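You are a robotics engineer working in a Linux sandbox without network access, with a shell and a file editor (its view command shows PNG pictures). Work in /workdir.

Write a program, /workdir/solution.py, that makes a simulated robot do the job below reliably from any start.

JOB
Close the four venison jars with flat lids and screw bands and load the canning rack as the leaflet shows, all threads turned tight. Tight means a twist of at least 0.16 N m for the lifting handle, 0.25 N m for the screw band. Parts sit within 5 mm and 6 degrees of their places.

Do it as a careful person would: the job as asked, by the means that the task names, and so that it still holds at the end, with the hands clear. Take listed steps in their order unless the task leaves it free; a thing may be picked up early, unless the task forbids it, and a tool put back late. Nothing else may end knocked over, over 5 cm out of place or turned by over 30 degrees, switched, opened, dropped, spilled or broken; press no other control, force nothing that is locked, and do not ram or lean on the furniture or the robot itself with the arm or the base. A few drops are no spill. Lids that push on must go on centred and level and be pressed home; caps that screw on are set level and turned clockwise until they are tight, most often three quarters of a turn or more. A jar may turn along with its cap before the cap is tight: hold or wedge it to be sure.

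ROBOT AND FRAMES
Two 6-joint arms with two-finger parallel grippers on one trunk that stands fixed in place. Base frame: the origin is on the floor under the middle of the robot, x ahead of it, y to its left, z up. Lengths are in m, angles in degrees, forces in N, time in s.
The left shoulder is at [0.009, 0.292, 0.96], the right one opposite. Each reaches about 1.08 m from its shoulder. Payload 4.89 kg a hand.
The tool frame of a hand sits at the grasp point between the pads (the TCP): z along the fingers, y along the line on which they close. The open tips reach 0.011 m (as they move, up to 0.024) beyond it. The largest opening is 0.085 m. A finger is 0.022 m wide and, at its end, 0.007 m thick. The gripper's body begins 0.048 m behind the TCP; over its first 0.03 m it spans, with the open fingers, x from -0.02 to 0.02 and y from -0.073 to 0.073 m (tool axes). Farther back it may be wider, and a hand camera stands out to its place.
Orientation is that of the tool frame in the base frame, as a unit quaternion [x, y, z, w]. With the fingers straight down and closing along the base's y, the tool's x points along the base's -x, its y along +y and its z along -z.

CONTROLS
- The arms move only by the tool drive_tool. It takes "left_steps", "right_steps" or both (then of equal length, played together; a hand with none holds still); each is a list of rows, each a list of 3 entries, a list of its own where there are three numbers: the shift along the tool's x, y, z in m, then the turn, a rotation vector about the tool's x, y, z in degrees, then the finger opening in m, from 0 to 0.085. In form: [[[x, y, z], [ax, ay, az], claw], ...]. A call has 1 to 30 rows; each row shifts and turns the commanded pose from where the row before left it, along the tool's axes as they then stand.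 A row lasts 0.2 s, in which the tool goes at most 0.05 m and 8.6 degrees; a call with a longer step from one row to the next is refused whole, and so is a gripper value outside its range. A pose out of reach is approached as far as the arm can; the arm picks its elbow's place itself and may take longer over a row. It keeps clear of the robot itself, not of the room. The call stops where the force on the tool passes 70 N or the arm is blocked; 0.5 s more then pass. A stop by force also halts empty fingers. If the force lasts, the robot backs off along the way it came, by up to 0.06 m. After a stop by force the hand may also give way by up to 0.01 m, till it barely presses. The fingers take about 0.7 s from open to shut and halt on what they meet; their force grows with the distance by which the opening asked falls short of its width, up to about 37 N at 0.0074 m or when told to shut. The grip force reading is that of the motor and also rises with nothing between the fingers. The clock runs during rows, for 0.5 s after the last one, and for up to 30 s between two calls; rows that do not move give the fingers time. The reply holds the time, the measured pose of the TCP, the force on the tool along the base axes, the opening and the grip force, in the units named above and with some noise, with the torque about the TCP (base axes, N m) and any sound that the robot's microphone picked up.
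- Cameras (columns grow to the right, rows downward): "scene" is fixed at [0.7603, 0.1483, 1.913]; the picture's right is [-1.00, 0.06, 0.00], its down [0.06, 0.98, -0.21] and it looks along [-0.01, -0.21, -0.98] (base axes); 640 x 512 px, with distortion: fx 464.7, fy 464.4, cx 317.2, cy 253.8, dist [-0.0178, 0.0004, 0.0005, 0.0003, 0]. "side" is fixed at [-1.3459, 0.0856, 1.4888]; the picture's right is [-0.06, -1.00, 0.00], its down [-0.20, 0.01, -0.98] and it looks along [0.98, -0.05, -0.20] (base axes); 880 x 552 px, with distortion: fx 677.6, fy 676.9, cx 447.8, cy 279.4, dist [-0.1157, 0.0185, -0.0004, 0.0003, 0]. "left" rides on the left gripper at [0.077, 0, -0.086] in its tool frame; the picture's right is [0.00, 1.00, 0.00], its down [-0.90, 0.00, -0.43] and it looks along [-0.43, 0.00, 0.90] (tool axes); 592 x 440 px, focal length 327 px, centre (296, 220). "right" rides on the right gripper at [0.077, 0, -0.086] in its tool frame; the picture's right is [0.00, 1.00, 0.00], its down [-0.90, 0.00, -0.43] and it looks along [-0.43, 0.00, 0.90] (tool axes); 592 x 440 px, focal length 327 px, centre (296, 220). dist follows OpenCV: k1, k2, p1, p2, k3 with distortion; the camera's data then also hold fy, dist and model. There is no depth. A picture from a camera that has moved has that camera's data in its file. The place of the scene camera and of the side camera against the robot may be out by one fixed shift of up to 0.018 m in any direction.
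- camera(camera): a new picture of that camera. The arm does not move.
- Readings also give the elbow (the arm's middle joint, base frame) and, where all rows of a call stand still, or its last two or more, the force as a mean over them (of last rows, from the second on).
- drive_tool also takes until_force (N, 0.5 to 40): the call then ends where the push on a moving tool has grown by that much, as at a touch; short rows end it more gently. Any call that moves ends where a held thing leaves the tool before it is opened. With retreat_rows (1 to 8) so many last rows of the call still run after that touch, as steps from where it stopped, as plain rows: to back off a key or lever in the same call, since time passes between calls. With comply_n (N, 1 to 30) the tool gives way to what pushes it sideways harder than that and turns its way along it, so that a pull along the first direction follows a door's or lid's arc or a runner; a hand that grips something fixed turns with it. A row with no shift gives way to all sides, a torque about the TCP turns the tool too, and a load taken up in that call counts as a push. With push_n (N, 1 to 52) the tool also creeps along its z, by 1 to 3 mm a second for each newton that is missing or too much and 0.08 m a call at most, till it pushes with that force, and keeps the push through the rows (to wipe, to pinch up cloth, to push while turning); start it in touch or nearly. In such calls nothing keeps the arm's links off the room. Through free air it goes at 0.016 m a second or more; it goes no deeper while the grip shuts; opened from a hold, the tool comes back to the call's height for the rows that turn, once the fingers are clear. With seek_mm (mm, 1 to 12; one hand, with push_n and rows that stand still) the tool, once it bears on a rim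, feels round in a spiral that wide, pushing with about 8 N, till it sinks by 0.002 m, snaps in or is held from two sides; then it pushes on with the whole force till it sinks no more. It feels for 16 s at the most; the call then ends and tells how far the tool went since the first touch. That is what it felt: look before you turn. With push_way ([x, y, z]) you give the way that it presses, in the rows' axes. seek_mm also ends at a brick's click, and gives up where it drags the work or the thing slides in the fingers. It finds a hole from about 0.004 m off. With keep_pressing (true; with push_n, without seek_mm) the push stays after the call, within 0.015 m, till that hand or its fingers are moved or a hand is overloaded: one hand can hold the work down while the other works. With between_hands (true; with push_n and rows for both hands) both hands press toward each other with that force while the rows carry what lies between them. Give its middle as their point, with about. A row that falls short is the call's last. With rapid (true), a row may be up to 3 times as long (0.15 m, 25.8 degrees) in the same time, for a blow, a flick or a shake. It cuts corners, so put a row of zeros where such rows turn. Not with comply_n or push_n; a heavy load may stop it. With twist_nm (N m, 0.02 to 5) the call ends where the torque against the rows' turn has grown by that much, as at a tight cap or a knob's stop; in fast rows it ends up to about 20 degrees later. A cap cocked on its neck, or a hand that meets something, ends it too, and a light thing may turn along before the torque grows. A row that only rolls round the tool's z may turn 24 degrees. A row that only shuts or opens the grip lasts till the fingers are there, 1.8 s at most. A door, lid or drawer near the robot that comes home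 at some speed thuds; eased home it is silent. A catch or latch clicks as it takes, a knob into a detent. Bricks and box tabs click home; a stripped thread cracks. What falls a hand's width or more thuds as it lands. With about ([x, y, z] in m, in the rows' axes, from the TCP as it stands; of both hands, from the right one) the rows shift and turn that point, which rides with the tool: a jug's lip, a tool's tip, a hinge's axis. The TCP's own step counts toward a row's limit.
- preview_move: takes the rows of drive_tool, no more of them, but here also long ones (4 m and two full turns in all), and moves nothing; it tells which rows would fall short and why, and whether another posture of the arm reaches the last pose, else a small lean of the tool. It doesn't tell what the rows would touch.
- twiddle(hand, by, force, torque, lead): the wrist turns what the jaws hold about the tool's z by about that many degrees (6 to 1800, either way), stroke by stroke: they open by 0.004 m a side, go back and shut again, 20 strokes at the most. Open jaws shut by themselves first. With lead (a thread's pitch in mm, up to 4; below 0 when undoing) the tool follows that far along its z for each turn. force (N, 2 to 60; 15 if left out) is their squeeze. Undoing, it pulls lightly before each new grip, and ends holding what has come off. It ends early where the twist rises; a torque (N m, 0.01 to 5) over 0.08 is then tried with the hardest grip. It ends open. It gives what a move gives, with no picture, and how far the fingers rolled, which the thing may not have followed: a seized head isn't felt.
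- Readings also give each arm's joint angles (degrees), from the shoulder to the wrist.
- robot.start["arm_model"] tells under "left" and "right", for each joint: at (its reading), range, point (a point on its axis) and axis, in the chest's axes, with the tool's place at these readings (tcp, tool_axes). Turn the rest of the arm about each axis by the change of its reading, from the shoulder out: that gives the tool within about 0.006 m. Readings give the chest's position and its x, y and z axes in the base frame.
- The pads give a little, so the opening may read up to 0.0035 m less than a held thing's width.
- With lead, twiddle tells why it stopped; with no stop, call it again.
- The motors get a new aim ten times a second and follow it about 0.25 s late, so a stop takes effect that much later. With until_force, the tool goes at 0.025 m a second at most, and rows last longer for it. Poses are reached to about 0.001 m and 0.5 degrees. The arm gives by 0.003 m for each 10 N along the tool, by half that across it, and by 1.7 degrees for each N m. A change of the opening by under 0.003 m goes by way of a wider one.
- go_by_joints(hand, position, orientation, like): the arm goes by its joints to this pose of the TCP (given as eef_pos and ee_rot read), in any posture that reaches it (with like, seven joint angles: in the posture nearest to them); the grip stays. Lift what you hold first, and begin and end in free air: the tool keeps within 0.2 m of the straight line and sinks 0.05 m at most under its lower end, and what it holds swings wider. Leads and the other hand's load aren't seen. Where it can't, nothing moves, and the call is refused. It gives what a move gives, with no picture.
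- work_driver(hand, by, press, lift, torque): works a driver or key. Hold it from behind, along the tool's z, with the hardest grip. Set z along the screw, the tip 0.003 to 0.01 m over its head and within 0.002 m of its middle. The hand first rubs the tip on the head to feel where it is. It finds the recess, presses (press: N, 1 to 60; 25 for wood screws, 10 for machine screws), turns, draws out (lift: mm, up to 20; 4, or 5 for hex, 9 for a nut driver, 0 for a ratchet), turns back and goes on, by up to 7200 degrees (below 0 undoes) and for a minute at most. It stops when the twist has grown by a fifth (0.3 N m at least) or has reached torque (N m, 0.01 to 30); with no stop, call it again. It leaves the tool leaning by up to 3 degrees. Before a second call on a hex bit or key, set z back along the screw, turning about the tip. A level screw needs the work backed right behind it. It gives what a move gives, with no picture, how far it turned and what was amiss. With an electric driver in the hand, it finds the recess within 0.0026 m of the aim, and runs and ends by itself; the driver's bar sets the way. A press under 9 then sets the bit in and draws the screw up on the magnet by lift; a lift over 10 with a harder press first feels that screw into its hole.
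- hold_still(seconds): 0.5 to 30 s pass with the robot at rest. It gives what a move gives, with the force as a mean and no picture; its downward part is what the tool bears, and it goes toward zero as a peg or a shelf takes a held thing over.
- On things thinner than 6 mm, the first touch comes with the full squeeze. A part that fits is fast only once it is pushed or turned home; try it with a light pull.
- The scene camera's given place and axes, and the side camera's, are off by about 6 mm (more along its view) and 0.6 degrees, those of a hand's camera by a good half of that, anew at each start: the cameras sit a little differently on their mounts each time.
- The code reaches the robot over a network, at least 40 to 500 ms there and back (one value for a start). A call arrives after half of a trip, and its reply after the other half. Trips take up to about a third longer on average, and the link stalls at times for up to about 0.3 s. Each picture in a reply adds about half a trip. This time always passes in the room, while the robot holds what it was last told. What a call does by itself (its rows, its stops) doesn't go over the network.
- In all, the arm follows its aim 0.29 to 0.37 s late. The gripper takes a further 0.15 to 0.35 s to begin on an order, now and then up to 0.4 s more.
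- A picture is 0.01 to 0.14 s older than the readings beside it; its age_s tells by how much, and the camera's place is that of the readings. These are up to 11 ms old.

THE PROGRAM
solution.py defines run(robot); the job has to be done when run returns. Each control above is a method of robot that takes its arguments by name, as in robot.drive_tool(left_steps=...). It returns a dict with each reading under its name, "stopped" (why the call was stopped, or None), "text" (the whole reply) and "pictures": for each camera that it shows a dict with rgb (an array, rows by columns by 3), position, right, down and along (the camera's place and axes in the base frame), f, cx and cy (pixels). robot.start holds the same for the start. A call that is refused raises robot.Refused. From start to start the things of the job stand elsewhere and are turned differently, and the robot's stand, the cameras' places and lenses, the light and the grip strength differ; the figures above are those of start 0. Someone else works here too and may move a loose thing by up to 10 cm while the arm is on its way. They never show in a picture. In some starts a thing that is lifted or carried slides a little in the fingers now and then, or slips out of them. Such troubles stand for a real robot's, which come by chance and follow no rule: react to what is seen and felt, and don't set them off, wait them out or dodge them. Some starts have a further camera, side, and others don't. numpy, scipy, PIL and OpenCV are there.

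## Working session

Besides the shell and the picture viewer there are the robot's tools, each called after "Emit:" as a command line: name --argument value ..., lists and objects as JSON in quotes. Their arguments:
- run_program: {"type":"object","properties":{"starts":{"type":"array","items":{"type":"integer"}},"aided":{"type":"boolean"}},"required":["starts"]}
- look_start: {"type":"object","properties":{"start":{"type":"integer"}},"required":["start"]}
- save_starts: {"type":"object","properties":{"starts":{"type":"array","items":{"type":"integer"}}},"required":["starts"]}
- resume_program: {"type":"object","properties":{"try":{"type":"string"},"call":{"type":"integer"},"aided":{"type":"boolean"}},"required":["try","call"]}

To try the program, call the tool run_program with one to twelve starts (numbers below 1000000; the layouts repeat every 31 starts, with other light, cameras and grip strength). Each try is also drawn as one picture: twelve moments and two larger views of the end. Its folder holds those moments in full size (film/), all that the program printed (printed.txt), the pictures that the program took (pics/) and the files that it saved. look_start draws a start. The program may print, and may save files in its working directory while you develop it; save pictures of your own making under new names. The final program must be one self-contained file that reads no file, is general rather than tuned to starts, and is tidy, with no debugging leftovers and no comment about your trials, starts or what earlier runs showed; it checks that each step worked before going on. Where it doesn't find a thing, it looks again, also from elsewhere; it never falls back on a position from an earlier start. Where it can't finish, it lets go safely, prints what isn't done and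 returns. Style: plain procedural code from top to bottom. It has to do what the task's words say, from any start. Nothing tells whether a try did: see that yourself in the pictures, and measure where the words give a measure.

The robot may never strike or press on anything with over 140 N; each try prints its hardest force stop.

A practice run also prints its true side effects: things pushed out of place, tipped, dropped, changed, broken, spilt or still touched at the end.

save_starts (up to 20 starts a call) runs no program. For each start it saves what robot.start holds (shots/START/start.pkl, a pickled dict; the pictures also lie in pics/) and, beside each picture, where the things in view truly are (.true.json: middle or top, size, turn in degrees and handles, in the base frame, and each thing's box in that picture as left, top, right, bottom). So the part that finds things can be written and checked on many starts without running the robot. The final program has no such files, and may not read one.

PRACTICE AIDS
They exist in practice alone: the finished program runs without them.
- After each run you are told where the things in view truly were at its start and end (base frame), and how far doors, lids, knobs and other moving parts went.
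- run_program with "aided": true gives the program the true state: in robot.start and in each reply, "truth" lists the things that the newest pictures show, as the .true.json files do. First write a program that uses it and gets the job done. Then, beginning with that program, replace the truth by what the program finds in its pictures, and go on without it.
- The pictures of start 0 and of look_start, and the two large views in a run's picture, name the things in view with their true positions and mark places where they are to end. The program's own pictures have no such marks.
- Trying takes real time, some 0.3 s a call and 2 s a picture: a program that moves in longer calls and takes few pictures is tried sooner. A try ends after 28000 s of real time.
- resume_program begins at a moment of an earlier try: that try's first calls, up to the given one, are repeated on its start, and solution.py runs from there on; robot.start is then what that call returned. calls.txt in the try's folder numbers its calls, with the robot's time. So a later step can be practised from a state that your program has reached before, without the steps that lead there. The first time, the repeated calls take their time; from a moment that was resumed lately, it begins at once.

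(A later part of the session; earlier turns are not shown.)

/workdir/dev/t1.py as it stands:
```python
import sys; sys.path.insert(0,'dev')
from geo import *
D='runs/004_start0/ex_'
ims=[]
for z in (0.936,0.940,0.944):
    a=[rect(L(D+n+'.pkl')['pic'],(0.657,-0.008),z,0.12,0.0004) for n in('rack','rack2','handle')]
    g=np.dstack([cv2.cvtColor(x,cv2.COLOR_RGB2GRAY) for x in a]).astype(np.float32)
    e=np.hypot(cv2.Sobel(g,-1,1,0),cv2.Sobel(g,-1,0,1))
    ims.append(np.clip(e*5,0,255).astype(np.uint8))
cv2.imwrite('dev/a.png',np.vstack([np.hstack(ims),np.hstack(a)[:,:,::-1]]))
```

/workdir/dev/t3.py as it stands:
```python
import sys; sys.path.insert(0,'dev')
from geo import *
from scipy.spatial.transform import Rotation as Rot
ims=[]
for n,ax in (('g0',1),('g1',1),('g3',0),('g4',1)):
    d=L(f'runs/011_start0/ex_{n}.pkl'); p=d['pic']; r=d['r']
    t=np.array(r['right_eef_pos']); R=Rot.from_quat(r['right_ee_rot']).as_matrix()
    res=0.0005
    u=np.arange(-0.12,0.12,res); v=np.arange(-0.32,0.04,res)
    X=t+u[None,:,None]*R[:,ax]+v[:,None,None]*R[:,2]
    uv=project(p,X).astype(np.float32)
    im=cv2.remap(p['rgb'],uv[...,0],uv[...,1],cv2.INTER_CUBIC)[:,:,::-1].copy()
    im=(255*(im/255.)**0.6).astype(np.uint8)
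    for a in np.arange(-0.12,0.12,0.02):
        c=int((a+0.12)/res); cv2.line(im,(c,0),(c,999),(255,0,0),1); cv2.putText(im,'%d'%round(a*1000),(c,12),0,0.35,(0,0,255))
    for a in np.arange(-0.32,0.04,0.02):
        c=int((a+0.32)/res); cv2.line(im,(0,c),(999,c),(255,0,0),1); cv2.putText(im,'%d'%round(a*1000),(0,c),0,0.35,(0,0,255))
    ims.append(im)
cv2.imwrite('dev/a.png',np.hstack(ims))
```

```bash
cd /workdir; ls; ls dev dev/p dev/q; ls runs | tail -20; cat dev/p/motion.py
```

```text
__pycache__
dev
pics
runs
shots
solution.py
start0
dev:
a.png
b.png
coll.py
data.py
geo.py
kin.py
lib0.py
lib1.py
m0.png
m1.png
m2.png
m3.png
mkx.sh
mm.py
montage.py
p
q
t1.py
t2.py
t3.py
t4.py
t5.py
t6.py
t7.py
t8.py

dev/p:
aided.py
motion.py
x1.py
xl.py

dev/q:
cal.pkl
t1.py
t2.py
t3.py
v1.py
010_start0
011_start0
012_start0
013_start0
014_start0
015_start0
016_start0
017_start0
018_start0
019_start2
020_start10
020_start3
020_start4
020_start5
020_start6
020_start7
020_start8
020_start9
021_start8
022_start8
import numpy as np, cv2, pickle, time
from scipy.spatial.transform import Rotation
np.set_printoptions(precision=4,suppress=True,linewidth=200)

UP = np.array([0.0, 0.0, 1.0])
OPEN, SHUT = 0.085, 0.0
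EYE = np.array([0.077, 0.0, -0.086])
SIGHT = np.array([-0.4292, 0.0, 0.9032])
bot = {}

class Trouble(Exception):
    pass

def unit(v):
    return np.asarray(v, float) / np.linalg.norm(v)

def heading(angle):
    return np.array([np.cos(np.radians(angle)), np.sin(np.radians(angle)), 0.0])

def azimuth(v):
    return np.degrees(np.arctan2(v[1], v[0]))

def wrap(angle, period=360.0):
    return (angle + period / 2) % period - period / 2

def turned(vector):
    return Rotation.from_rotvec(vector, degrees=True).as_matrix()

def at_height(p, z):
    return np.array([p[0], p[1], z])

def tip_reach(claw):
    return np.interp(claw, [0.018, 0.044, 0.054, 0.062, 0.072, 0.085], [0.0241, 0.0218, 0.0202, 0.0183, 0.0156, 0.0108])

def pose(side):
    now = bot["now"]
    return np.array(now[side + "_eef_pos"]), Rotation.from_quat(now[side + "_ee_rot"]).as_matrix()

def attitude(yaw, lean=0.0, toward=0.0):
    return turned(lean * heading(toward - 90)) @ turned(yaw * UP) @ np.diag([-1.0, 1.0, -1.0])

def arm_heading(side, p):
    v = (p - bot["base"][side])[:2]
    return azimuth(v) + (1 if side == "left" else -1) * np.degrees(np.arcsin(min(0.133 / np.linalg.norm(v), 1)))

def lean_and_yaw(side, p, R):
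    axis = np.cross(-UP, R[:, 2])
    lean = axis / max(np.linalg.norm(axis), 1e-9) * np.degrees(np.arccos(np.clip(-R[2, 2], -1, 1)))
    middle = arm_heading(side, p - 0.24 * R[:, 2])
    return np.r_[lean[:2], middle + wrap(azimuth(-(turned(-lean) @ R)[:, 0]) - middle)]

def drive(side, rows, **options):
    for i in range(0, len(rows), 30):
        bot["now"] = bot["robot"].drive_tool(**{side + "_steps": rows[i:i + 30]}, **options)
        if bot["now"]["stopped"]:
            log(side, "STOP " + bot["now"]["stopped"])
            break
    return bot["now"]["stopped"]

def row(side, shift=(0, 0, 0), turn=(0, 0, 0)):
    return [[float(v) for v in shift], [float(v) for v in turn], float(bot["claw"][side])]

def move(side, p, R=None, step=0.04, **options):
    p0, R0 = pose(side)
    R = R0 if R is None else R
    a, b = lean_and_yaw(side, p0, R0), lean_and_yaw(side, p, R)
    n = int(max(np.linalg.norm(p - p0) / step, (np.linalg.norm((b - a)[:2]) + abs(b[2] - a[2])) / 8.4)) + 1
    rows = []
    for k in range(1, n + 1):
        c = a + (b - a) * k / n
        R1 = turned([c[0], c[1], 0]) @ attitude(c[2])
        rows.append(row(side, R0.T @ (p - p0) / n, Rotation.from_matrix(R0.T @ R1).as_rotvec(degrees=True)))
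        R0 = R1
    return drive(side, rows + [row(side)], **options)

def settle(side, p, R, tolerance=0.0005):
    for k in range(4):
        move(side, p, R)
        if np.linalg.norm(pose(side)[0] - p) < tolerance:
            break
    log(side, f"settled {k} {(pose(side)[0]-p)*1000}")

def travel(side, p, R, over):
    here = pose(side)[0]
    if here[2] < over - 0.005:
        move(side, at_height(here, over))
    if p[2] < over - 0.005:
        move(side, at_height(p, over), R)
    move(side, p, R)

def grip(side, claw):
    bot["claw"][side] = claw
    drive(side, [row(side)])
    return bot["now"][side + "_grip_width"]

def touch(side, shift, force=3.0, step=0.002):
    p, R = pose(side)
    n = int(np.linalg.norm(shift) / step) + 1
    return drive(side, [row(side, R.T @ shift / n)] * n, until_force=force)

def roll(side, angle, step, **options):
    n = int(np.ceil(abs(angle) / step))
    return drive(side, [row(side, turn=(0, 0, angle / n))] * n, **options)

def log(side, tag):
    r = bot["now"]
    print(f"[{r['t']} {time.time()-bot['t0']:.0f}] {side} {tag} p={pose(side)[0]} F={r[side+'_wrist_force']} M={r[side+'_moment']} w={r[side+'_grip_width']} q={r[side+'_joint angles']}")

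def begin(robot):
    s = robot.start
    bot.update(robot=robot, now=s, claw={"left": OPEN, "right": OPEN}, t0=time.time(), n=0,
               base={h: np.array(s["chest position"]) + s["arm_model"][h]["point"][0] for h in ("left", "right")})
```

```bash
cd /workdir; cat dev/p/aided.py
```

```text
def look(cam, tag):
    r = bot["robot"].camera(camera=cam)
    bot["n"] += 1
    pic = dict(r["pictures"][cam]); rgb = pic.pop("rgb")
    name = f"v{bot['n']:03d}_{cam}_{tag}"
    cv2.imwrite(name + ".png", rgb[:, :, ::-1])
    pickle.dump({"pic": pic, "truth": r.get("truth"), "claw": dict(bot["claw"]), "r": {k: v for k, v in bot["now"].items() if k not in ("pictures", "arm_model")}}, open(name + ".pkl", "wb"))
    return r["truth"]

def things(T, name):
    return [t for t in T if t["name"].endswith(name)]

def nearest(T, name, p):
    c = things(T, name)
    if not c: return None
    return min(c, key=lambda t: np.linalg.norm(np.array(t["centre"]) - p))

def park(side):
    p = np.array([0.36, 0.42 if side == "left" else -0.34, 1.22])
    travel(side, p, attitude(arm_heading(side, p)), 1.12)

def view(side, target, distance, R):
    return target - distance * R @ SIGHT - R @ EYE

def calibrate(side, c):
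    Q = arm_heading(side, c)
    s = 1 if side == "right" else -1
    for k, (yaw, lean, toward, d) in enumerate([(0, 20, 0, 0.31), (-60, 0, 0, 0.25), (-130, 0, 0, 0.33), (40, 0, 0, 0.36), (90, 0, 0, 0.25), (150, 20, -30, 0.27)]):
        R = attitude(Q + s * yaw, lean, Q + s * toward)
        p = view(side, c, d, R) + 0.025 * R[:, 0] * -1
        travel(side, p, R, 1.06); log(side, "cal")
        look(side, f"cal{k}")

SPIRAL = [(0, 0)] + [(r * np.cos(a), r * np.sin(a)) for r, n in ((1, 6), (2, 12)) for a in np.arange(n) * 2 * np.pi / n]

def insert(side, p, R, gap, depth, pitch):
    """p: TCP pose at which the part's end is level with the rim."""
    for i, (dx, dy) in enumerate(SPIRAL):
        settle(side, p + [dx * pitch, dy * pitch, gap], R)
        touch(side, -(gap + depth + 0.004) * UP, step=0.002)
        sunk = p[2] - pose(side)[0][2]
        log(side, f"peck {i} sunk {sunk*1000:.1f}")
        if sunk > depth - 0.003:
            return True
        move(side, pose(side)[0] + (sunk + gap) * UP)
    return False

def load_jar(k, rack):
    h = "left"
    c = np.array(rack["centre"]); az = rack["yaw"] + 45 + [0, -90, 180, 90][k]
    hole = at_height(c + 0.065 * heading(az), 0.942)
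    free = [np.array(t["centre"]) for t in bot["jars"]]
    j = min(free, key=lambda p: np.linalg.norm(p - c))
    bot["jars"] = [t for t in bot["jars"] if np.linalg.norm(t["centre"] - j) > 0.001]
    others = [(np.array(t["centre"]), 0.03) for t in bot["jars"]] + [(c + [0.21, 0.238, 0], 0.128), (c, 0.095)]
    for attempt in range(3):
        Q = arm_heading(h, j)
        yaw = max(Q + np.arange(-80, 81, 10), key=lambda a: min(0.04, min(np.linalg.norm((j + s * 0.06 * heading(a + 90) - o)[:2]) - r for o, r in others for s in (1, -1))) - 1e-5 * abs(a - Q))
        R = attitude(yaw); bot["claw"][h] = OPEN
        travel(h, at_height(j, 1.06), R, 1.09)
        t = nearest(look(h, "jar"), "jar", j)
        moved = np.linalg.norm(t["centre"] - j); j = np.array(t["centre"])
        if moved < 0.005: break
        print("MOVED jar", moved)
    settle(h, at_height(j, 1.03), R, 0.001)
    touch(h, -0.048 * UP, 8, 0.005)
    print("width", grip(h, SHUT))
    move(h, at_height(j, 1.10), R, step=0.03)
    look(h, "jarheld")
    R = attitude(rack["yaw"] + 45)
    move(h, at_height(hole, 1.105) + 0.05 * heading(rack["yaw"] + 45), R, step=0.03)
    look(h, "hole_a")
    move(h, at_height(hole, 1.10), R)
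    T = look(h, "hole_b")
    r2 = things(T, "rack")[0]
    if np.linalg.norm(r2["centre"] - c) > 0.002: print("MOVED rack", r2)
    rack.update(r2); c = np.array(rack["centre"]); az = rack["yaw"] + 45 + [0, -90, 180, 90][k]
    hole = at_height(c + 0.065 * heading(az), 0.942)
    move(h, at_height(hole, 1.10), R)
    move(h, at_height(hole, 1.03), R)
    t = nearest(look(h, "hole_c"), "jar", pose(h)[0]); print(t)
    foot = at_height(t["centre"], t["foot_top_z"][0])
    ok = insert(h, pose(h)[0] + hole - foot, R, 0.004, 0.022, 0.0025)
    grip(h, 0.078)
    move(h, at_height(pose(h)[0], 1.07))
    t = nearest(look(h, "jarin"), "jar", hole); print("JAR", ok, t)

def scoop(p, lean=None):
    d = np.linalg.norm((p - bot["base"]["right"])[:2])
    lean = np.clip(25 + 400 * (d - 0.96), 25, 42) if lean is None else lean
    A = arm_heading("right", p) - (18 if d > 0.93 else 30)
    return attitude(A + 180, lean, A), lean

def corner(R, claw):
    """from the TCP to the pads' lowest corner"""
    return R @ np.array([-0.011, 0, tip_reach(claw)]) if R[2, 0] > 0 else R @ np.array([0.011, 0, tip_reach(claw)])

def fetch(name, p, width, claw, low):
    h = "right"
    for attempt in range(3):
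        R, lean = scoop(p)
        goal = at_height(p, p[2] + low) - corner(R, width)
        bot["claw"][h] = claw
        travel(h, goal - 0.15 * R[:, 2], R, 1.06)
        move(h, goal - 0.06 * R[:, 2], R)
        t = nearest(look(h, name), name, p)
        moved = np.linalg.norm(t["centre"] - p); p = np.array(t["centre"])
        if moved < 0.005: break
        print("MOVED", name, moved)
    settle(h, goal - 0.02 * R[:, 2], R)
    touch(h, 0.02 * R[:, 2], 6, 0.004); log(h, f"down {(pose(h)[0]-goal)*1000}")
    print("width", grip(h, SHUT)); log(h, "gripped")
    move(h, pose(h)[0] + 0.012 * UP)
    move(h, goal - 0.15 * R[:, 2], R, step=0.03)
    print(nearest(look(h, name + "held"), name, pose(h)[0]))
    return lean

def put(name, jar, lean, rim, depth, claw):
    h = "right"
    R, _ = scoop(jar, lean)
    goal = at_height(jar, rim) - corner(R, 0.06)
    back = unit(at_height(R[:, 2], 0))
    travel(h, goal + 0.03 * UP - 0.06 * back, R, 1.06)
    T = look(h, name + "over")
    jar = np.array(nearest(T, "jar", jar)["centre"]); t = nearest(T, name, pose(h)[0]); print(t)
    p = pose(h)[0] + at_height(jar, rim) - at_height(t["centre"], t["foot_top_z"][0])
    move(h, p + 0.02 * UP, R)
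    settle(h, p + 0.004 * UP, R); look(h, name + "close")
    touch(h, -(0.004 + depth + 0.002) * UP, 3, 0.001); log(h, f"set sunk {(p[2]-pose(h)[0][2])*1000:.1f}")
    grip(h, claw)
    move(h, p - 0.05 * R[:, 2], R)
    T = look(h, name + "on"); print("ON", nearest(T, name, at_height(jar, 1.01)), nearest(T, "jar", jar))
    return np.array(nearest(T, "jar", jar)["centre"])

def screw_band(jar):
    h = "right"; Q = arm_heading(h, jar); w = 0.044; bot["claw"][h] = w
    top = at_height(jar, 1.022 + tip_reach(w))
    for stroke in range(2):
        R = attitude(Q + 160)
        if stroke: 
            move(h, top + 0.02 * UP); move(h, top + 0.02 * UP); roll(h, -300, 22)
        settle(h, top + 0.008 * UP, R)
        touch(h, -0.018 * UP, 4); log(h, "band touch")
        roll(h, 300 if stroke == 0 else 200, 10, push_n=18, twist_nm=0.25); log(h, "rolled")
    drive(h, [row(h)] * 10, push_n=52, keep_pressing=True)
    for i in range(4):
        roll(h, 12, 2, push_n=52, keep_pressing=True); log(h, "tight")
    move(h, top + 0.045 * UP); move(h, top + 0.045 * UP)
    T = look(h, "banddone"); print("DONE", nearest(T, "band", at_height(jar, 1.01)), nearest(T, "jar", jar))

def fit_handle(H, rack):
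    h = "left"
    for attempt in range(3):
        c = np.array(H["centre"]); az = H["yaw"] - 90; u = heading(az)
        R = attitude(az + 180, 45, az)
        goal = at_height(c - 0.057 * u, 0.938); bot["claw"][h] = 0.08
        travel(h, goal - 0.1 * R[:, 2], R, 1.10)
        H = things(look(h, "handle"), "handle")[0]
        if np.linalg.norm(H["centre"] - c) < 0.005: break
        print("MOVED handle")
    settle(h, goal + 0.02 * UP, R); look(h, "handlenear")
    touch(h, -0.02 * UP, 6, 0.004)
    print("width", grip(h, SHUT))
    move(h, at_height(goal, 1.16), R, step=0.03); look(h, "handleheld")
    k = np.array(rack["centre"]); az = rack["yaw"]; u = heading(az)
    R = attitude(az, 45, az)
    move(h, at_height(goal, 1.16), R); look(h, "handleup")
    move(h, at_height(k, 1.16) - 0.0146 * u, R); look(h, "handleover")
    move(h, at_height(k, 1.11) - 0.0146 * u, R); T = look(h, "handlestud")
    H = things(T, "handle")[0]; print(H); k = np.array(things(T, "rack")[0]["centre"])
    ok = insert(h, pose(h)[0] + at_height(k, 0.963) - at_height(H["centre"], H["foot_top_z"][0]), R, 0.003, 0.010, 0.0014)
    if not ok: return
    grip(h, 0.08)
    move(h, pose(h)[0] - 0.05 * R[:, 2]); look(h, "handlestand")
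    k = at_height(k, 1.078); yaw = az - 90
    for stroke in range(9):
        R = attitude(yaw); bot["claw"][h] = 0.075
        if stroke == 0:
            yaw = az + 90; R = attitude(yaw)
            travel(h, k + 0.04 * UP, R, 1.12); look(h, "handletop")
        else:
            roll(h, -180, 22)
        settle(h, k, R, 0.0007); grip(h, SHUT); p0 = pose(h)[0]
        stop = roll(h, 180, 7.5, push_n=8, twist_nm=0.13); log(h, "handle turn")
        if stop: break
        k = at_height((p0 + pose(h)[0]) / 2, k[2] - 0.0006)
        grip(h, 0.075)
    for i in range(12):
        roll(h, 3, 1, push_n=18); log(h, "handle tight")
        if bot["now"][h + "_moment"][2] > 0.3: break
    grip(h, 0.06); move(h, pose(h)[0] + 0.06 * UP); print(things(look(h, "handledone"), "handle"))

def run(robot):
    begin(robot)
    log("left", "start"); log("right", "start")
    park("left"); park("right")
    T = look("scene", "first")
    rack = dict(things(T, "rack")[0]); bot["jars"] = things(T, "jar"); lids = things(T, "lid"); bands = things(T, "band"); H = things(T, "handle")[0]
    print([len(x) for x in (bot["jars"], lids, bands)])
    c = at_height(rack["centre"], 0.942)
    calibrate("right", c); park("right"); calibrate("left", c)
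    for k in range(len(bot["jars"])):
        load_jar(k, rack)
    park("left")
    T = look("scene", "jars")
    c = np.array(rack["centre"])
    jars = [at_height(c + 0.065 * heading(rack["yaw"] + 45 + a), 0.966) for a in (90, 180, 0, -90)]
    for k, t in enumerate(lids):
        lean = fetch("lid", np.array(t["centre"]), 0.054, 0.072, -0.002)
        jars[k] = put("lid", jars[k], lean, 1.012, 0.003, 0.068)
    for k, t in enumerate(bands):
        lean = fetch("band", np.array(t["centre"]), 0.062, 0.074, -0.006)
        jars[k] = put("band", jars[k], lean, 1.014, 0.008, 0.074)
        screw_band(jars[k])
    park("right")
    look("scene", "bands")
    fit_handle(H, rack)
    park("left")
    look("scene", "end")
```

```bash
cd /workdir; cat dev/q/v1.py; cat dev/q/t1.py; cat dev/data.py; cat dev/mm.py; cat dev/mkx.sh; cat dev/p/xl.py
```

```text
import numpy as np, cv2
from scipy.spatial.transform import Rotation
import sys; sys.path.insert(0,'/workdir/dev'); sys.path.insert(0,'/workdir/dev/p')
from motion import *

LENS = np.array([[0, 1, 0], [-0.9026, 0, -0.4305], [-0.4305, 0, 0.9026]]).T
def finger_boxes(claw):
    gap, tip = claw / 2, tip_reach(claw)
    return [(0.011, gap, gap + 0.007, tip - 0.040, tip), (0.011, gap, gap + 0.014, tip - 0.050, tip - 0.007),
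            (0.020, gap - 0.005, gap + 0.034, -0.070, tip - 0.039), (0.020, 0.0, 0.073, -0.080, -0.046)]

def prepare(picture, camera, p=None, R=None, claw=None):
    view = {"camera": camera, "rgb": np.asarray(picture["rgb"], np.float32), "eye": np.array(picture["position"]),
            "axes": np.array([picture["right"], picture["down"], picture["along"]]).T,
            "f": np.array([picture["f"], picture.get("fy", picture["f"])]), "middle": np.array([picture["cx"], picture["cy"]]),
            "barrel": picture["dist"][0] if "dist" in picture else 0.0}
    view["light"] = cv2.GaussianBlur(np.log(view["rgb"] + 25), (0, 0), 0.6)
    hidden = np.zeros(view["rgb"].shape[:2], np.uint8)
    if camera != "scene":
        R = view["axes"] @ LENS.T
        view["eye"] = p + R @ EYE
        view["tool"] = p, R
        view = remount(view, bot["mount"][camera])
        for x, y0, y1, z0, z1 in finger_boxes(claw):
            for sign in (1, -1):
                corners = np.array([[a, sign * b, c] for a in (-x, x) for b in (y0, y1) for c in (z0, z1)])
                cv2.fillConvexPoly(hidden, cv2.convexHull(project(view, p + corners @ R.T).astype(np.int32)), 1)
    view["free"] = 1.0 - cv2.dilate(hidden, np.ones((7, 7), np.uint8)).astype(np.float32)
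    return view

def remount(view, mount):
    return {**view, "eye": view["eye"] + view["axes"] @ mount[:3], "axes": view["axes"] @ turned(mount[3:])}

def project(view, points):
    local = (points - view["eye"]) @ view["axes"]
    flat = local[..., :2] / np.maximum(local[..., 2:], 1e-3)
    return view["middle"] + view["f"] * flat * (1 + view["barrel"] * np.minimum((flat ** 2).sum(-1, keepdims=True), 2))

def sample(image, pixels):
    pixels = np.clip(pixels, -9, 9999).astype(np.float32)
    return cv2.remap(image, pixels[..., 0], pixels[..., 1], cv2.INTER_LINEAR)

def strokes(points):
    return np.stack([points[:-1], points[1:]], 1)

def ring(centre, radius, count=48, R=np.eye(3)):
    angle = (np.arange(count)[:, None] + [-0.05, 0.05]) * 2 * np.pi / count
    return centre + radius * np.stack([np.cos(angle), np.sin(angle), 0 * angle], -1) @ R.T

def find_edges(view, outline, width):
    middle, along = outline.mean(1), outline[:, 1] - outline[:, 0]
    along = along / np.maximum(np.linalg.norm(along, axis=1, keepdims=True), 1e-9)
    normal = along[:, ::-1] * [1, -1]
    offset = np.arange(-2.5 * width - 2, 2.5 * width + 2.1, 0.5)
    pixels = middle[:, None] + offset[:, None] * normal[:, None]
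    light = sum(sample(view["light"], pixels + k * along[:, None]) for k in (-2, -1, 0, 1, 2)) / 5
    free = sample(view["free"], pixels) > 0.99
    step = np.linalg.norm(light[:, 2:] - light[:, :-2], axis=2) * (free[:, 2:] & free[:, :-2])
    left, here, right = step[:, :-2], step[:, 1:-1], step[:, 2:]
    place = offset[2:-2] + 0.25 * (right - left) / np.maximum(2 * here - left - right, 1e-6)
    peak = (here >= left) & (here > right) & (left > 0) & (right > 0)
    pull = peak * here ** 2 / (here ** 2 + (0.5 * step.max(1, keepdims=True)) ** 2 + 0.025 ** 2) * np.exp(-0.5 * (place * peak / width) ** 2)
    best = np.arange(len(pull)), pull.argmax(1)
    seen = sample(view["free"], middle[:, None])[:, 0] > 0.99
    return middle + (place * peak)[best][:, None] * normal, normal, pull[best] * seen, seen

def fit(outline, start, leeway, views, widths=(4, 3, 2, 1.5, 1, 1)):
    start, leeway = np.array(start, float), np.array(leeway, float)
    u = np.zeros(len(start))
    for width in widths:
        edges = [find_edges(view, outline(start + u * leeway, view), width) for view in views]
        def misses(u):
            return np.concatenate([((outline(start + u * leeway, view).mean(1) - at) * normal).sum(1) for view, (at, normal, _, _) in zip(views, edges)])
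        miss = misses(u)
        slope = np.stack([(misses(u + 0.01 * e) - miss) / 0.01 for e in np.eye(len(u))], 1)
        pull, change = np.concatenate([e[2] for e in edges]), np.zeros(len(u))
        for _ in range(5):
            weight = pull / (1 + ((miss + slope @ change) / (0.5 * width)) ** 2)
            change = -np.linalg.solve(slope.T @ (slope * weight[:, None]) + 2 * np.eye(len(u)), slope.T @ (miss * weight) + 2 * u)
        u = u + change
    seen = np.concatenate([e[3] for e in edges])
    return start + u * leeway, pull.sum() / max(seen.sum(), 0.4 * len(seen))

def plan_view(view, centre, half, grain):
    steps = np.arange(-half, half + grain / 2, grain)
    grid = centre + np.stack(np.meshgrid(steps, steps, [0.0], indexing="ij"), -1)[:, :, 0]
    pixels = project(view, grid)
    return grid, pixels, cv2.erode((sample(view["free"], pixels) > 0.99).astype(np.float32), np.ones((5, 5)))

def seek(view, shapes, centre, half, grain, count=1):
    """Best places for flat outlines in the level plane through centre: (score, place, index of the shape)."""
    size = int(max(np.abs(s[..., :2]).max() for s in shapes) / grain) + 2
    grid, pixels, free = plan_view(view, centre, half + size * grain, grain)
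    blur = max(0.6 * grain * view["f"][0] / np.linalg.norm(centre - view["eye"]), 0.3)
    light = sample(cv2.GaussianBlur(view["light"], (0, 0), blur), pixels)
    gx, gy = cv2.Sobel(light, -1, 0, 1) / 8, cv2.Sobel(light, -1, 1, 0) / 8
    power = (gx ** 2 + gy ** 2).sum(2) + 0.015 ** 2
    fields = [cv2.GaussianBlur(f * free / power, (0, 0), 0.7) for f in ((gx ** 2 - gy ** 2).sum(2), (2 * gx * gy).sum(2))] + [free]
    scores = []
    for shape in shapes:
        cell = tuple(np.round(shape.mean(1)[:, :2] / grain).astype(int).T + size)
        angle = 2 * np.radians(azimuth((shape[:, 1] - shape[:, 0]).T))
        sums = []
        for field, value in zip(fields, (-np.cos(angle), -np.sin(angle), 1.0)):
            stencil = np.zeros((2 * size + 1,) * 2, np.float32)
            np.add.at(stencil, cell, value)
            sums.append(cv2.matchTemplate(field, stencil, cv2.TM_CCORR))
        scores.append((sums[0] + sums[1]) / np.maximum(sums[2], 0.7 * len(shape)))
    score, index, grid = np.max(scores, 0), np.argmax(scores, 0), grid[size:-size, size:-size]
    found = []
    for _ in range(count):
        cell = np.unravel_index(score.argmax(), score.shape)
        found.append((float(score[cell]), grid[cell], int(index[cell])))
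        score[np.linalg.norm(grid - grid[cell], axis=2) < size * grain] = -1
    return found

def rack_outline(x):
    centre = np.array(x[:3])
    return np.concatenate([ring(centre, 0.104, 96)] + [ring(centre + 0.065 * heading(x[3] + 90 * k), 0.032) for k in range(4)])

def draw(view, outlines, scale=1):
    im = cv2.resize(view["rgb"][:, :, ::-1].astype(np.uint8), None, fx=scale, fy=scale, interpolation=cv2.INTER_CUBIC)
    m = cv2.resize(view["free"], None, fx=scale, fy=scale) < 0.5
    im[m] = im[m] // 2 + [40, 0, 0]
    for o in outlines:
        for u, v in o.mean(1): cv2.circle(im, (int((u + .5) * scale), int((v + .5) * scale)), 1, (0, 255, 0), -1)
    return im
from data import load, files, things, nearest
def getview(f):
    d = load(f) if isinstance(f, str) else f
    v = prepare(d["pic"], d["side"], d.get("p"), d.get("R"), d.get("w")); v["d"] = d
    return v
bot["mount"] = {"left": np.zeros(6), "right": np.zeros(6)}
from v1 import *
import time,pickle
runs=['019_start2']+[f'020_start{s}' for s in range(3,11)]
out={}
for run in runs:
    v=getview(files('first',run)[0]); t=things(v['d']['truth'],'rack')[0]; c=at_height(t['centre'],0.942)
    yaws=np.arange(-45,45,5); t0=time.time()
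    f=seek(v,[rack_outline([0,0,0,a]) for a in yaws],np.array([0.62,0.05,0.942]),0.35,0.003,2)
    print(run,'scene',round(f[0][0],2),round(f[1][0],2),(f[0][1]-c)*1000,yaws[f[0][2]],t['yaw']+45,round(time.time()-t0,2))
    for side in('left','right'):
        views=[getview(g) for g in files(side+'_cal?',run)]
        f1=seek(views[0],[rack_outline([0,0,0,a]) for a in yaws],f[0][1],0.06,0.002)[0]
        x0=np.r_[f1[1],yaws[f1[2]],np.zeros(6)]
        o=lambda x,v: project(remount(v,x[4:]),rack_outline(x))
        t0=time.time()
        x,q=fit(o,x0,[.01,.01,.01,5,.005,.005,.005,.5,.5,.5],views,(6,5,4,3,2,1.5,1,1))
        qs=[round(fit(o,x,[1e-6]*10,[v],(1,))[1],2) for v in views]
        print('   ',side,round(f1[0],2),'err',((x[:3]-c)*1000).round(1),round(x[3]-t['yaw']-45,1),'mount',(x[4:7]*1000).round(1),x[7:].round(2),round(q,2),*qs,round(time.time()-t0,1))
        out[run,side]=x
pickle.dump(out,open('/workdir/dev/q/cal.pkl','wb'))
cv2.imwrite('/workdir/dev/a.png',np.vstack([np.hstack([draw(v,[o(x,v)],2)[:700,200:1000] for v in views[k:k+2]]) for k in (0,2)]))
import pickle,glob,cv2,numpy as np,re
from scipy.spatial.transform import Rotation
np.set_printoptions(precision=4,suppress=True,linewidth=220)
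def load(f):
    d=pickle.load(open(f,'rb')); pic={k:(np.array(v) if isinstance(v,list) else v) for k,v in d['pic'].items()}
    pic['rgb']=cv2.imread(f[:-4]+'.png')[:,:,::-1].copy(); d['pic']=pic; d['f']=f
    d['side']=re.search(r'v\d+_(\w+?)_',f).group(1)
    if d['side']!='scene':
        d['p']=np.array(d['r'][d['side']+'_eef_pos']); d['R']=Rotation.from_quat(d['r'][d['side']+'_ee_rot']).as_matrix(); d['w']=d['r'][d['side']+'_grip_width']
    return d
def files(pat,runs='0[12][09]_start*'): return sorted(glob.glob(f'/workdir/runs/{runs}/v*_{pat}.pkl'))
def things(T,name): return [t for t in T if t['name'].endswith(name)]
def nearest(T,name,p):
    c=things(T,name)
    return min(c,key=lambda t:np.linalg.norm(np.array(t['centre'])-p)) if c else None
import sys,cv2,numpy as np
# mm.py out ncol scale files...
out,nc,sc=sys.argv[1],int(sys.argv[2]),float(sys.argv[3])
ims=[]
for f in sys.argv[4:]:
    im=cv2.imread(f); im=cv2.resize(im,None,fx=sc,fy=sc,interpolation=cv2.INTER_CUBIC if sc>1 else cv2.INTER_AREA)
    cv2.putText(im,'/'.join(f.split('/')[-3:]).replace('pics/',''),(3,14),0,0.45,(0,255,255),1); ims.append(im)
H=max(i.shape[0] for i in ims);W=max(i.shape[1] for i in ims)
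ims=[cv2.copyMakeBorder(i,0,H-i.shape[0],0,W-i.shape[1],0) for i in ims]
while len(ims)%nc: ims.append(ims[0]*0)
cv2.imwrite(out,np.vstack([np.hstack(ims[i:i+nc]) for i in range(0,len(ims),nc)]))
cd /workdir; cat dev/p/motion.py > solution.py; sed '/^def run/,$d' dev/p/aided.py >> solution.py; cat dev/p/xl.py dev/p/$1.py >> solution.py; python -m py_compile solution.py
def rel(j):
    T = look("right", "x"); b = nearest(T, "band", at_height(j, 1.01)); k = nearest(T, "jar", j)
    print("   rel", wrap(b["yaw"] - k["yaw"]), b["centre"], k["centre"], k["tilt"])
def lg(tag):
    r = bot["now"]; h = "right"
    print(tag, pose(h)[0], r[h + "_wrist_force"], r[h + "_moment"], r[h + "_grip_width"], r[h + "_gripper_force"])
```

```bash
cd /workdir; cat dev/q/t2.py dev/q/t3.py; cat dev/coll.py; cat dev/kin.py; ls runs/020_start5 | head -150
```

```text
from v1 import *
import time,pickle
runs=['019_start2']+[f'020_start{s}' for s in range(3,11)]
cal=pickle.load(open('cal.pkl','rb'))
for run in runs:
    for side,pats in (('left',[('jar','hole_c'),('handle','handlestud')]),('right',[('lid','lidclose'),('band','bandclose')])):
        o=[]
        for name,tag in pats:
            for f in files(tag,run):
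                d=pickle.load(open(f,'rb')); r=d['r']; p=np.array(r[side+'_eef_pos']); R=Rotation.from_quat(r[side+'_ee_rot']).as_matrix()
                t=nearest(d['truth'],name,p)
                if t and r[side+'_grip_width']>0.04: o.append(round(((t['centre']-p)@R[:,1])*1000,1))
        views=[getview(g) for g in files(side+'_cal?',run)]; x=cal[run,side]
        t=things(views[0]['d']['truth'],'rack')[0]; c=at_height(t['centre'],0.942)
        per=[]
        for v in views:
            y,q=fit(lambda y,v: project(remount(v,x[4:]),rack_outline(y)),x[:4],[.01,.01,.01,5],[v],(1.5,1,1)); per.append(((y-x[:4])[:3]*1000).round(1))
        def o2(x,v):
            centre=x[:3]
            return project({**remount(v,x[4:10]),'f':v['f']*(1+x[10]),'barrel':x[14]},np.concatenate([ring(centre, 0.104+x[11], 96)] + [ring(centre + (0.065+x[13]) * heading(x[3] + 90 * k), 0.032+x[12]) for k in range(4)]))
        y,q=fit(o2,np.r_[x,0,0,0,0,0],[.01,.01,.01,5,.005,.005,.005,.5,.5,.5,.02,.002,.002,.002,.02],views,(2,1.5,1,1))
        print(run,side,'y in hand',*o,'| rms per view',np.std(per,0).round(2),'| free: err',((y[:3]-c)*1000).round(1),'f%',round(y[10]*100,2),(y[11:14]*1000).round(2),y[14].round(3),'mz',round(y[6]*1000,1))
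from v1 import *
for run in ('020_start6','020_start9'):
  for side in('left','right'):
    for f in files(side+'_cal?',run)+files(side+'_*held',run)[:2]:
        d=load(f); pic=d['pic']; A=np.array([pic['right'],pic['down'],pic['along']])
        print(run,side,f[-14:-4],((pic['position']-d['p'])@d['R']*1000).round(1),(A@d['R'])[2].round(4),(A@d['R'])[0].round(4),pic['age_s'],d['p'])
from kin import *
def tip(w): return np.interp(w,[0,18,54,62,85],[24,24.1,20.2,18.3,10.8])
def boxes(w):
    t=tip(w); B=[]
    for s in(1,-1):
        for b in [((-11,w/2,t-40),(11,w/2+7,t)),((-11,w/2,t-50),(11,w/2+13,t-18)),((-19,w/2-5,-70),(19,w/2+33,t-42)),((-19,0,-95),(19,72,-55))]:
            lo,hi=np.array(b[0],float),np.array(b[1],float)
            if s<0: lo[1],hi[1]=-hi[1],-lo[1]
            B.append((lo,hi))
    for b in [((-20,-40,-102),(20,40,-48)),((-38,-38,-140),(38,38,-78)),((-55,-17,-120),(-30,17,-86)),((64,-16,-114),(99,16,-84)),((30,-16,-120),(80,16,-100))]:
        B.append((np.array(b[0],float),np.array(b[1],float)))
    return [(a/1000,b/1000) for a,b in B]
def boxpts(B,step=0.008):
    P=[]
    for lo,hi in B:
        g=np.stack(np.meshgrid(*[np.linspace(lo[i],hi[i],max(2,int((hi[i]-lo[i])/step)+2)) for i in range(3)]),-1).reshape(-1,3)
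        m=((g==lo)|(g==hi)).sum(1)>=2
        P.append(g[m])
    return np.vstack(P)
def sdf_boxes(B,X):
    d=np.full(len(X),9.)
    for lo,hi in B:
        q=np.maximum(lo-X,X-hi); d=np.minimum(d,np.linalg.norm(np.maximum(q,0),axis=1)+np.minimum(q.max(1),0))
    return d
def links(h,q):
    t,T,P,A=fk(h,q)
    wc=t-0.242*T[:,2]
    segs=[(t-0.12*T[:,2],t-0.27*T[:,2],0.04),(wc,P[4]-0.03*(wc-P[4])/0.1,0.04),(P[4],P[3]+(P[3]-P[4])*0.25,0.042),(P[3],P[2],0.042),(P[2],P[2]+(P[1]-P[0]),0.06),(P[2]+(P[1]-P[0]),P[1],0.056)]
    S=[]
    for a,b,r in segs:
        for k in np.linspace(0,1,max(2,int(np.linalg.norm(b-a)/0.02))): S.append(np.r_[a+k*(b-a),r])
    return np.array(S)
def sdf_cyl(X,c,r,z0,z1):
    q=np.stack([np.linalg.norm(X[:,:2]-c[:2],axis=1)-r,np.maximum(z0-X[:,2],X[:,2]-z1)],1)
def ikc(h,p,R):
    """ik with continuation from the start posture; returns q"""
    m=AM[h]; q=np.array([m['at'][j] for j in J],float); t,T,_,_=fk(h,q)
    z0,z1=T[:,2],R[:,2]; ax=np.cross(z0,z1); an=np.arccos(np.clip(z0@z1,-1,1)); ax=ax/max(np.linalg.norm(ax),1e-9)
    for k in np.linspace(0.25,1,4):
        q=ik(h,t+(p-t)*k,rot(ax,an*k)@T,q)
        if q is None: return None
    q=ik(h,p,R,q) if False else q
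    t,T,_,_=fk(h,q); roll=np.degrees(np.arctan2(R[:,0]@T[:,1],R[:,0]@T[:,0]))
    sg=np.sign(fk(h,q)[3][5]@T[:,2]); q[5]=(q[5]+sg*roll+180)%360-180
    return q
def slabs(w):
    """(x0,x1, (y,z) a, (y,z) b, half thickness) rounded slabs in mm"""
    t=tip(w); S=[]; g=w/2
    for s in(1,-1):
        for x,a,b,r in [(11,(g+3.5,t-3.5),(g+3.5,t-38),3.5),(9,(g+9,t-11),(g+9,t-40),4),(13,(g+8,t-45),(g+27,t-52),6.5),
                        (13,(g+27,t-52),(64,t-99),6.5),(19.5,(g+8,t-45),(12.7,-77),6.5),(8,(30,-84),(62,t-98),7)]:
            S.append((-x,x,(s*a[0],a[1]),(s*b[0],b[1]),r))
    S+=[(-19,19,(-18,-54),(18,-54),6),(-19,19,(-20,-80),(20,-80),20),(-55,-30,(0,-101),(0,-105),17),(64,99,(0,-100),(0,-99),17),(35,70,(0,-112),(0,-120),8)]
    return S
def slabpts(S,step=4):
    P=[]
    for x0,x1,a,b,r in S:
        a,b=np.array(a,float),np.array(b,float)
        for x in np.linspace(x0,x1,max(2,int((x1-x0)/step/2))):
            for k in np.linspace(0,1,max(2,int(np.linalg.norm(b-a)/step))):
                for an in np.arange(0,6.28,0.785): P.append([x,*(a+k*(b-a)+r*np.array([np.cos(an),np.sin(an)]))])
    for z in np.arange(-290,-100,12.6):
        for an in np.arange(0,6.28,0.3): P.append([38*np.cos(an),38*np.sin(an),z])
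    return np.array(P)/1000
def sdf_hand(S,X):
    X=X*1000; d=sdf_cyl(X,np.zeros(2),38,-290,-102)
    for x0,x1,a,b,r in S:
        a,b=np.array(a,float),np.array(b,float); v=X[:,1:]-a; k=np.clip(v@(b-a)/((b-a)@(b-a)),0,1)
        q=np.stack([np.linalg.norm(v-k[:,None]*(b-a),axis=1)-r,np.maximum(x0-X[:,0],X[:,0]-x1)],1)
        d=np.minimum(d,np.linalg.norm(np.maximum(q,0),axis=1)+np.minimum(q.max(1),0))
    return d/1000
import numpy as np, pickle, json
from scipy.spatial.transform import Rotation as Rot
np.set_printoptions(precision=3,suppress=True,linewidth=200)
st=pickle.load(open('/workdir/shots/0/start.pkl','rb'))
AM=st['arm_model']; CH=np.array(st['chest position'])
J=[0,1,3,4,5,6]
def rot(a,t):
    K=np.array([[0,-a[2],a[1]],[a[2],0,-a[0]],[-a[1],a[0],0]]); return np.eye(3)+np.sin(t)*K+(1-np.cos(t))*K@K
def Rz(a): return rot([0,0,1],np.radians(a))
def Ry(a): return rot([0,1,0],np.radians(a))
def down(yaw,tilt=0,flip=0): return Rz(yaw)@Ry(-tilt)@np.diag([-1.,1,-1])@Rz(flip)
def fk(h,q):
    m=AM[h]; R=np.eye(3); t=CH.copy(); P=[];A=[]
    for i,j in enumerate(J):
        a=np.array(m['axis'][j]); a=a/np.linalg.norm(a); p=np.array(m['point'][j])
        P.append(R@p+t); A.append(R@a)
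        Q=rot(a,np.radians(q[i]-m['at'][j])); t=t+R@(p-Q@p); R=R@Q
    return R@np.array(m['tcp'])+t, R@np.array(m['tool_axes']).T, np.array(P), np.array(A)
def ik(h,p,R,q=None):
    m=AM[h]; q=np.array([m['at'][j] for j in J] if q is None else q,float)
    for it in range(60):
        t,T,P,A=fk(h,q)
        e=np.r_[p-t,0.3*Rot.from_matrix(R@T.T).as_rotvec()]
        if np.linalg.norm(e)<2e-4: return q
        Jm=np.vstack([np.cross(A,t-P).T,0.3*A.T])
        d=np.degrees(np.linalg.solve(Jm.T@Jm+1e-4*np.eye(6),Jm.T@e))
        q=q+d*min(1,20/np.abs(d).max()); q[2]=max(q[2],2)
    return None
def layouts():
    out=[]
    for i in range(31):
        T={}
        for c in ['scene','left','right','side']:
            for t in json.load(open(f'/workdir/shots/{i}/pics/000_{c}.true.json'))['things']: T[(t['name'],tuple(t['centre']))]=t
        d={}
        for t in T.values(): d.setdefault(t['name'].split()[-1],[]).append(np.r_[t['centre'],t['yaw']])
        out.append(d)
    return out
calls.txt
film
film.png
pics
printed.txt
solution.py
v001_scene_first.pkl
v001_scene_first.png
v002_right_cal0.pkl
v002_right_cal0.png
v003_right_cal1.pkl
v003_right_cal1.png
v004_right_cal2.pkl
v004_right_cal2.png
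v005_right_cal3.pkl
v005_right_cal3.png
v006_right_cal4.pkl
v006_right_cal4.png
v007_right_cal5.pkl
v007_right_cal5.png
v008_left_cal0.pkl
v008_left_cal0.png
v009_left_cal1.pkl
v009_left_cal1.png
v010_left_cal2.pkl
v010_left_cal2.png
v011_left_cal3.pkl
v011_left_cal3.png
v012_left_cal4.pkl
v012_left_cal4.png
v013_left_cal5.pkl
v013_left_cal5.png
v014_left_jar.pkl
v014_left_jar.png
v015_left_jarheld.pkl
v015_left_jarheld.png
v016_left_hole_a.pkl
v016_left_hole_a.png
v017_left_hole_b.pkl
v017_left_hole_b.png
v018_left_hole_c.pkl
v018_left_hole_c.png
v019_left_jarin.pkl
v019_left_jarin.png
v020_left_jar.pkl
v020_left_jar.png
v021_left_jarheld.pkl
v021_left_jarheld.png
v022_left_hole_a.pkl
v022_left_hole_a.png
v023_left_hole_b.pkl
v023_left_hole_b.png
v024_left_hole_c.pkl
v024_left_hole_c.png
v025_left_jarin.pkl
v025_left_jarin.png
v026_left_jar.pkl
v026_left_jar.png
v027_left_jarheld.pkl
v027_left_jarheld.png
v028_left_hole_a.pkl
v028_left_hole_a.png
v029_left_hole_b.pkl
v029_left_hole_b.png
v030_left_hole_c.pkl
v030_left_hole_c.png
v031_left_jarin.pkl
v031_left_jarin.png
v032_left_jar.pkl
v032_left_jar.png
v033_left_jarheld.pkl
v033_left_jarheld.png
v034_left_hole_a.pkl
v034_left_hole_a.png
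v035_left_hole_b.pkl
v035_left_hole_b.png
v036_left_hole_c.pkl
v036_left_hole_c.png
v037_left_jarin.pkl
v037_left_jarin.png
v038_scene_jars.pkl
v038_scene_jars.png
v039_right_lid.pkl
v039_right_lid.png
v040_right_lidheld.pkl
v040_right_lidheld.png
v041_right_lidover.pkl
v041_right_lidover.png
v042_right_lidclose.pkl
v042_right_lidclose.png
v043_right_lidon.pkl
v043_right_lidon.png
v044_right_lid.pkl
v044_right_lid.png
v045_right_lidheld.pkl
v045_right_lidheld.png
v046_right_lidover.pkl
v046_right_lidover.png
v047_right_lidclose.pkl
v047_right_lidclose.png
v048_right_lidon.pkl
v048_right_lidon.png
v049_right_lid.pkl
v049_right_lid.png
v050_right_lidheld.pkl
v050_right_lidheld.png
v051_right_lidover.pkl
v051_right_lidover.png
v052_right_lidclose.pkl
v052_right_lidclose.png
v053_right_lidon.pkl
v053_right_lidon.png
v054_right_lid.pkl
v054_right_lid.png
v055_right_lidheld.pkl
v055_right_lidheld.png
v056_right_lidover.pkl
v056_right_lidover.png
v057_right_lidclose.pkl
v057_right_lidclose.png
v058_right_lidon.pkl
v058_right_lidon.png
v059_right_band.pkl
v059_right_band.png
v060_right_bandheld.pkl
v060_right_bandheld.png
v061_right_bandover.pkl
v061_right_bandover.png
v062_right_bandclose.pkl
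v062_right_bandclose.png
v063_right_bandon.pkl
v063_right_bandon.png
v064_right_banddone.pkl
v064_right_banddone.png
v065_right_band.pkl
v065_right_band.png
v066_right_bandheld.pkl
v066_right_bandheld.png
v067_right_bandover.pkl
v067_right_bandover.png
v068_right_bandclose.pkl
v068_right_bandclose.png
v069_right_bandon.pkl
v069_right_bandon.png
v070_right_banddone.pkl
v070_right_banddone.png
v071_right_band.pkl
v071_right_band.png
v072_right_bandheld.pkl
v072_right_bandheld.png
```

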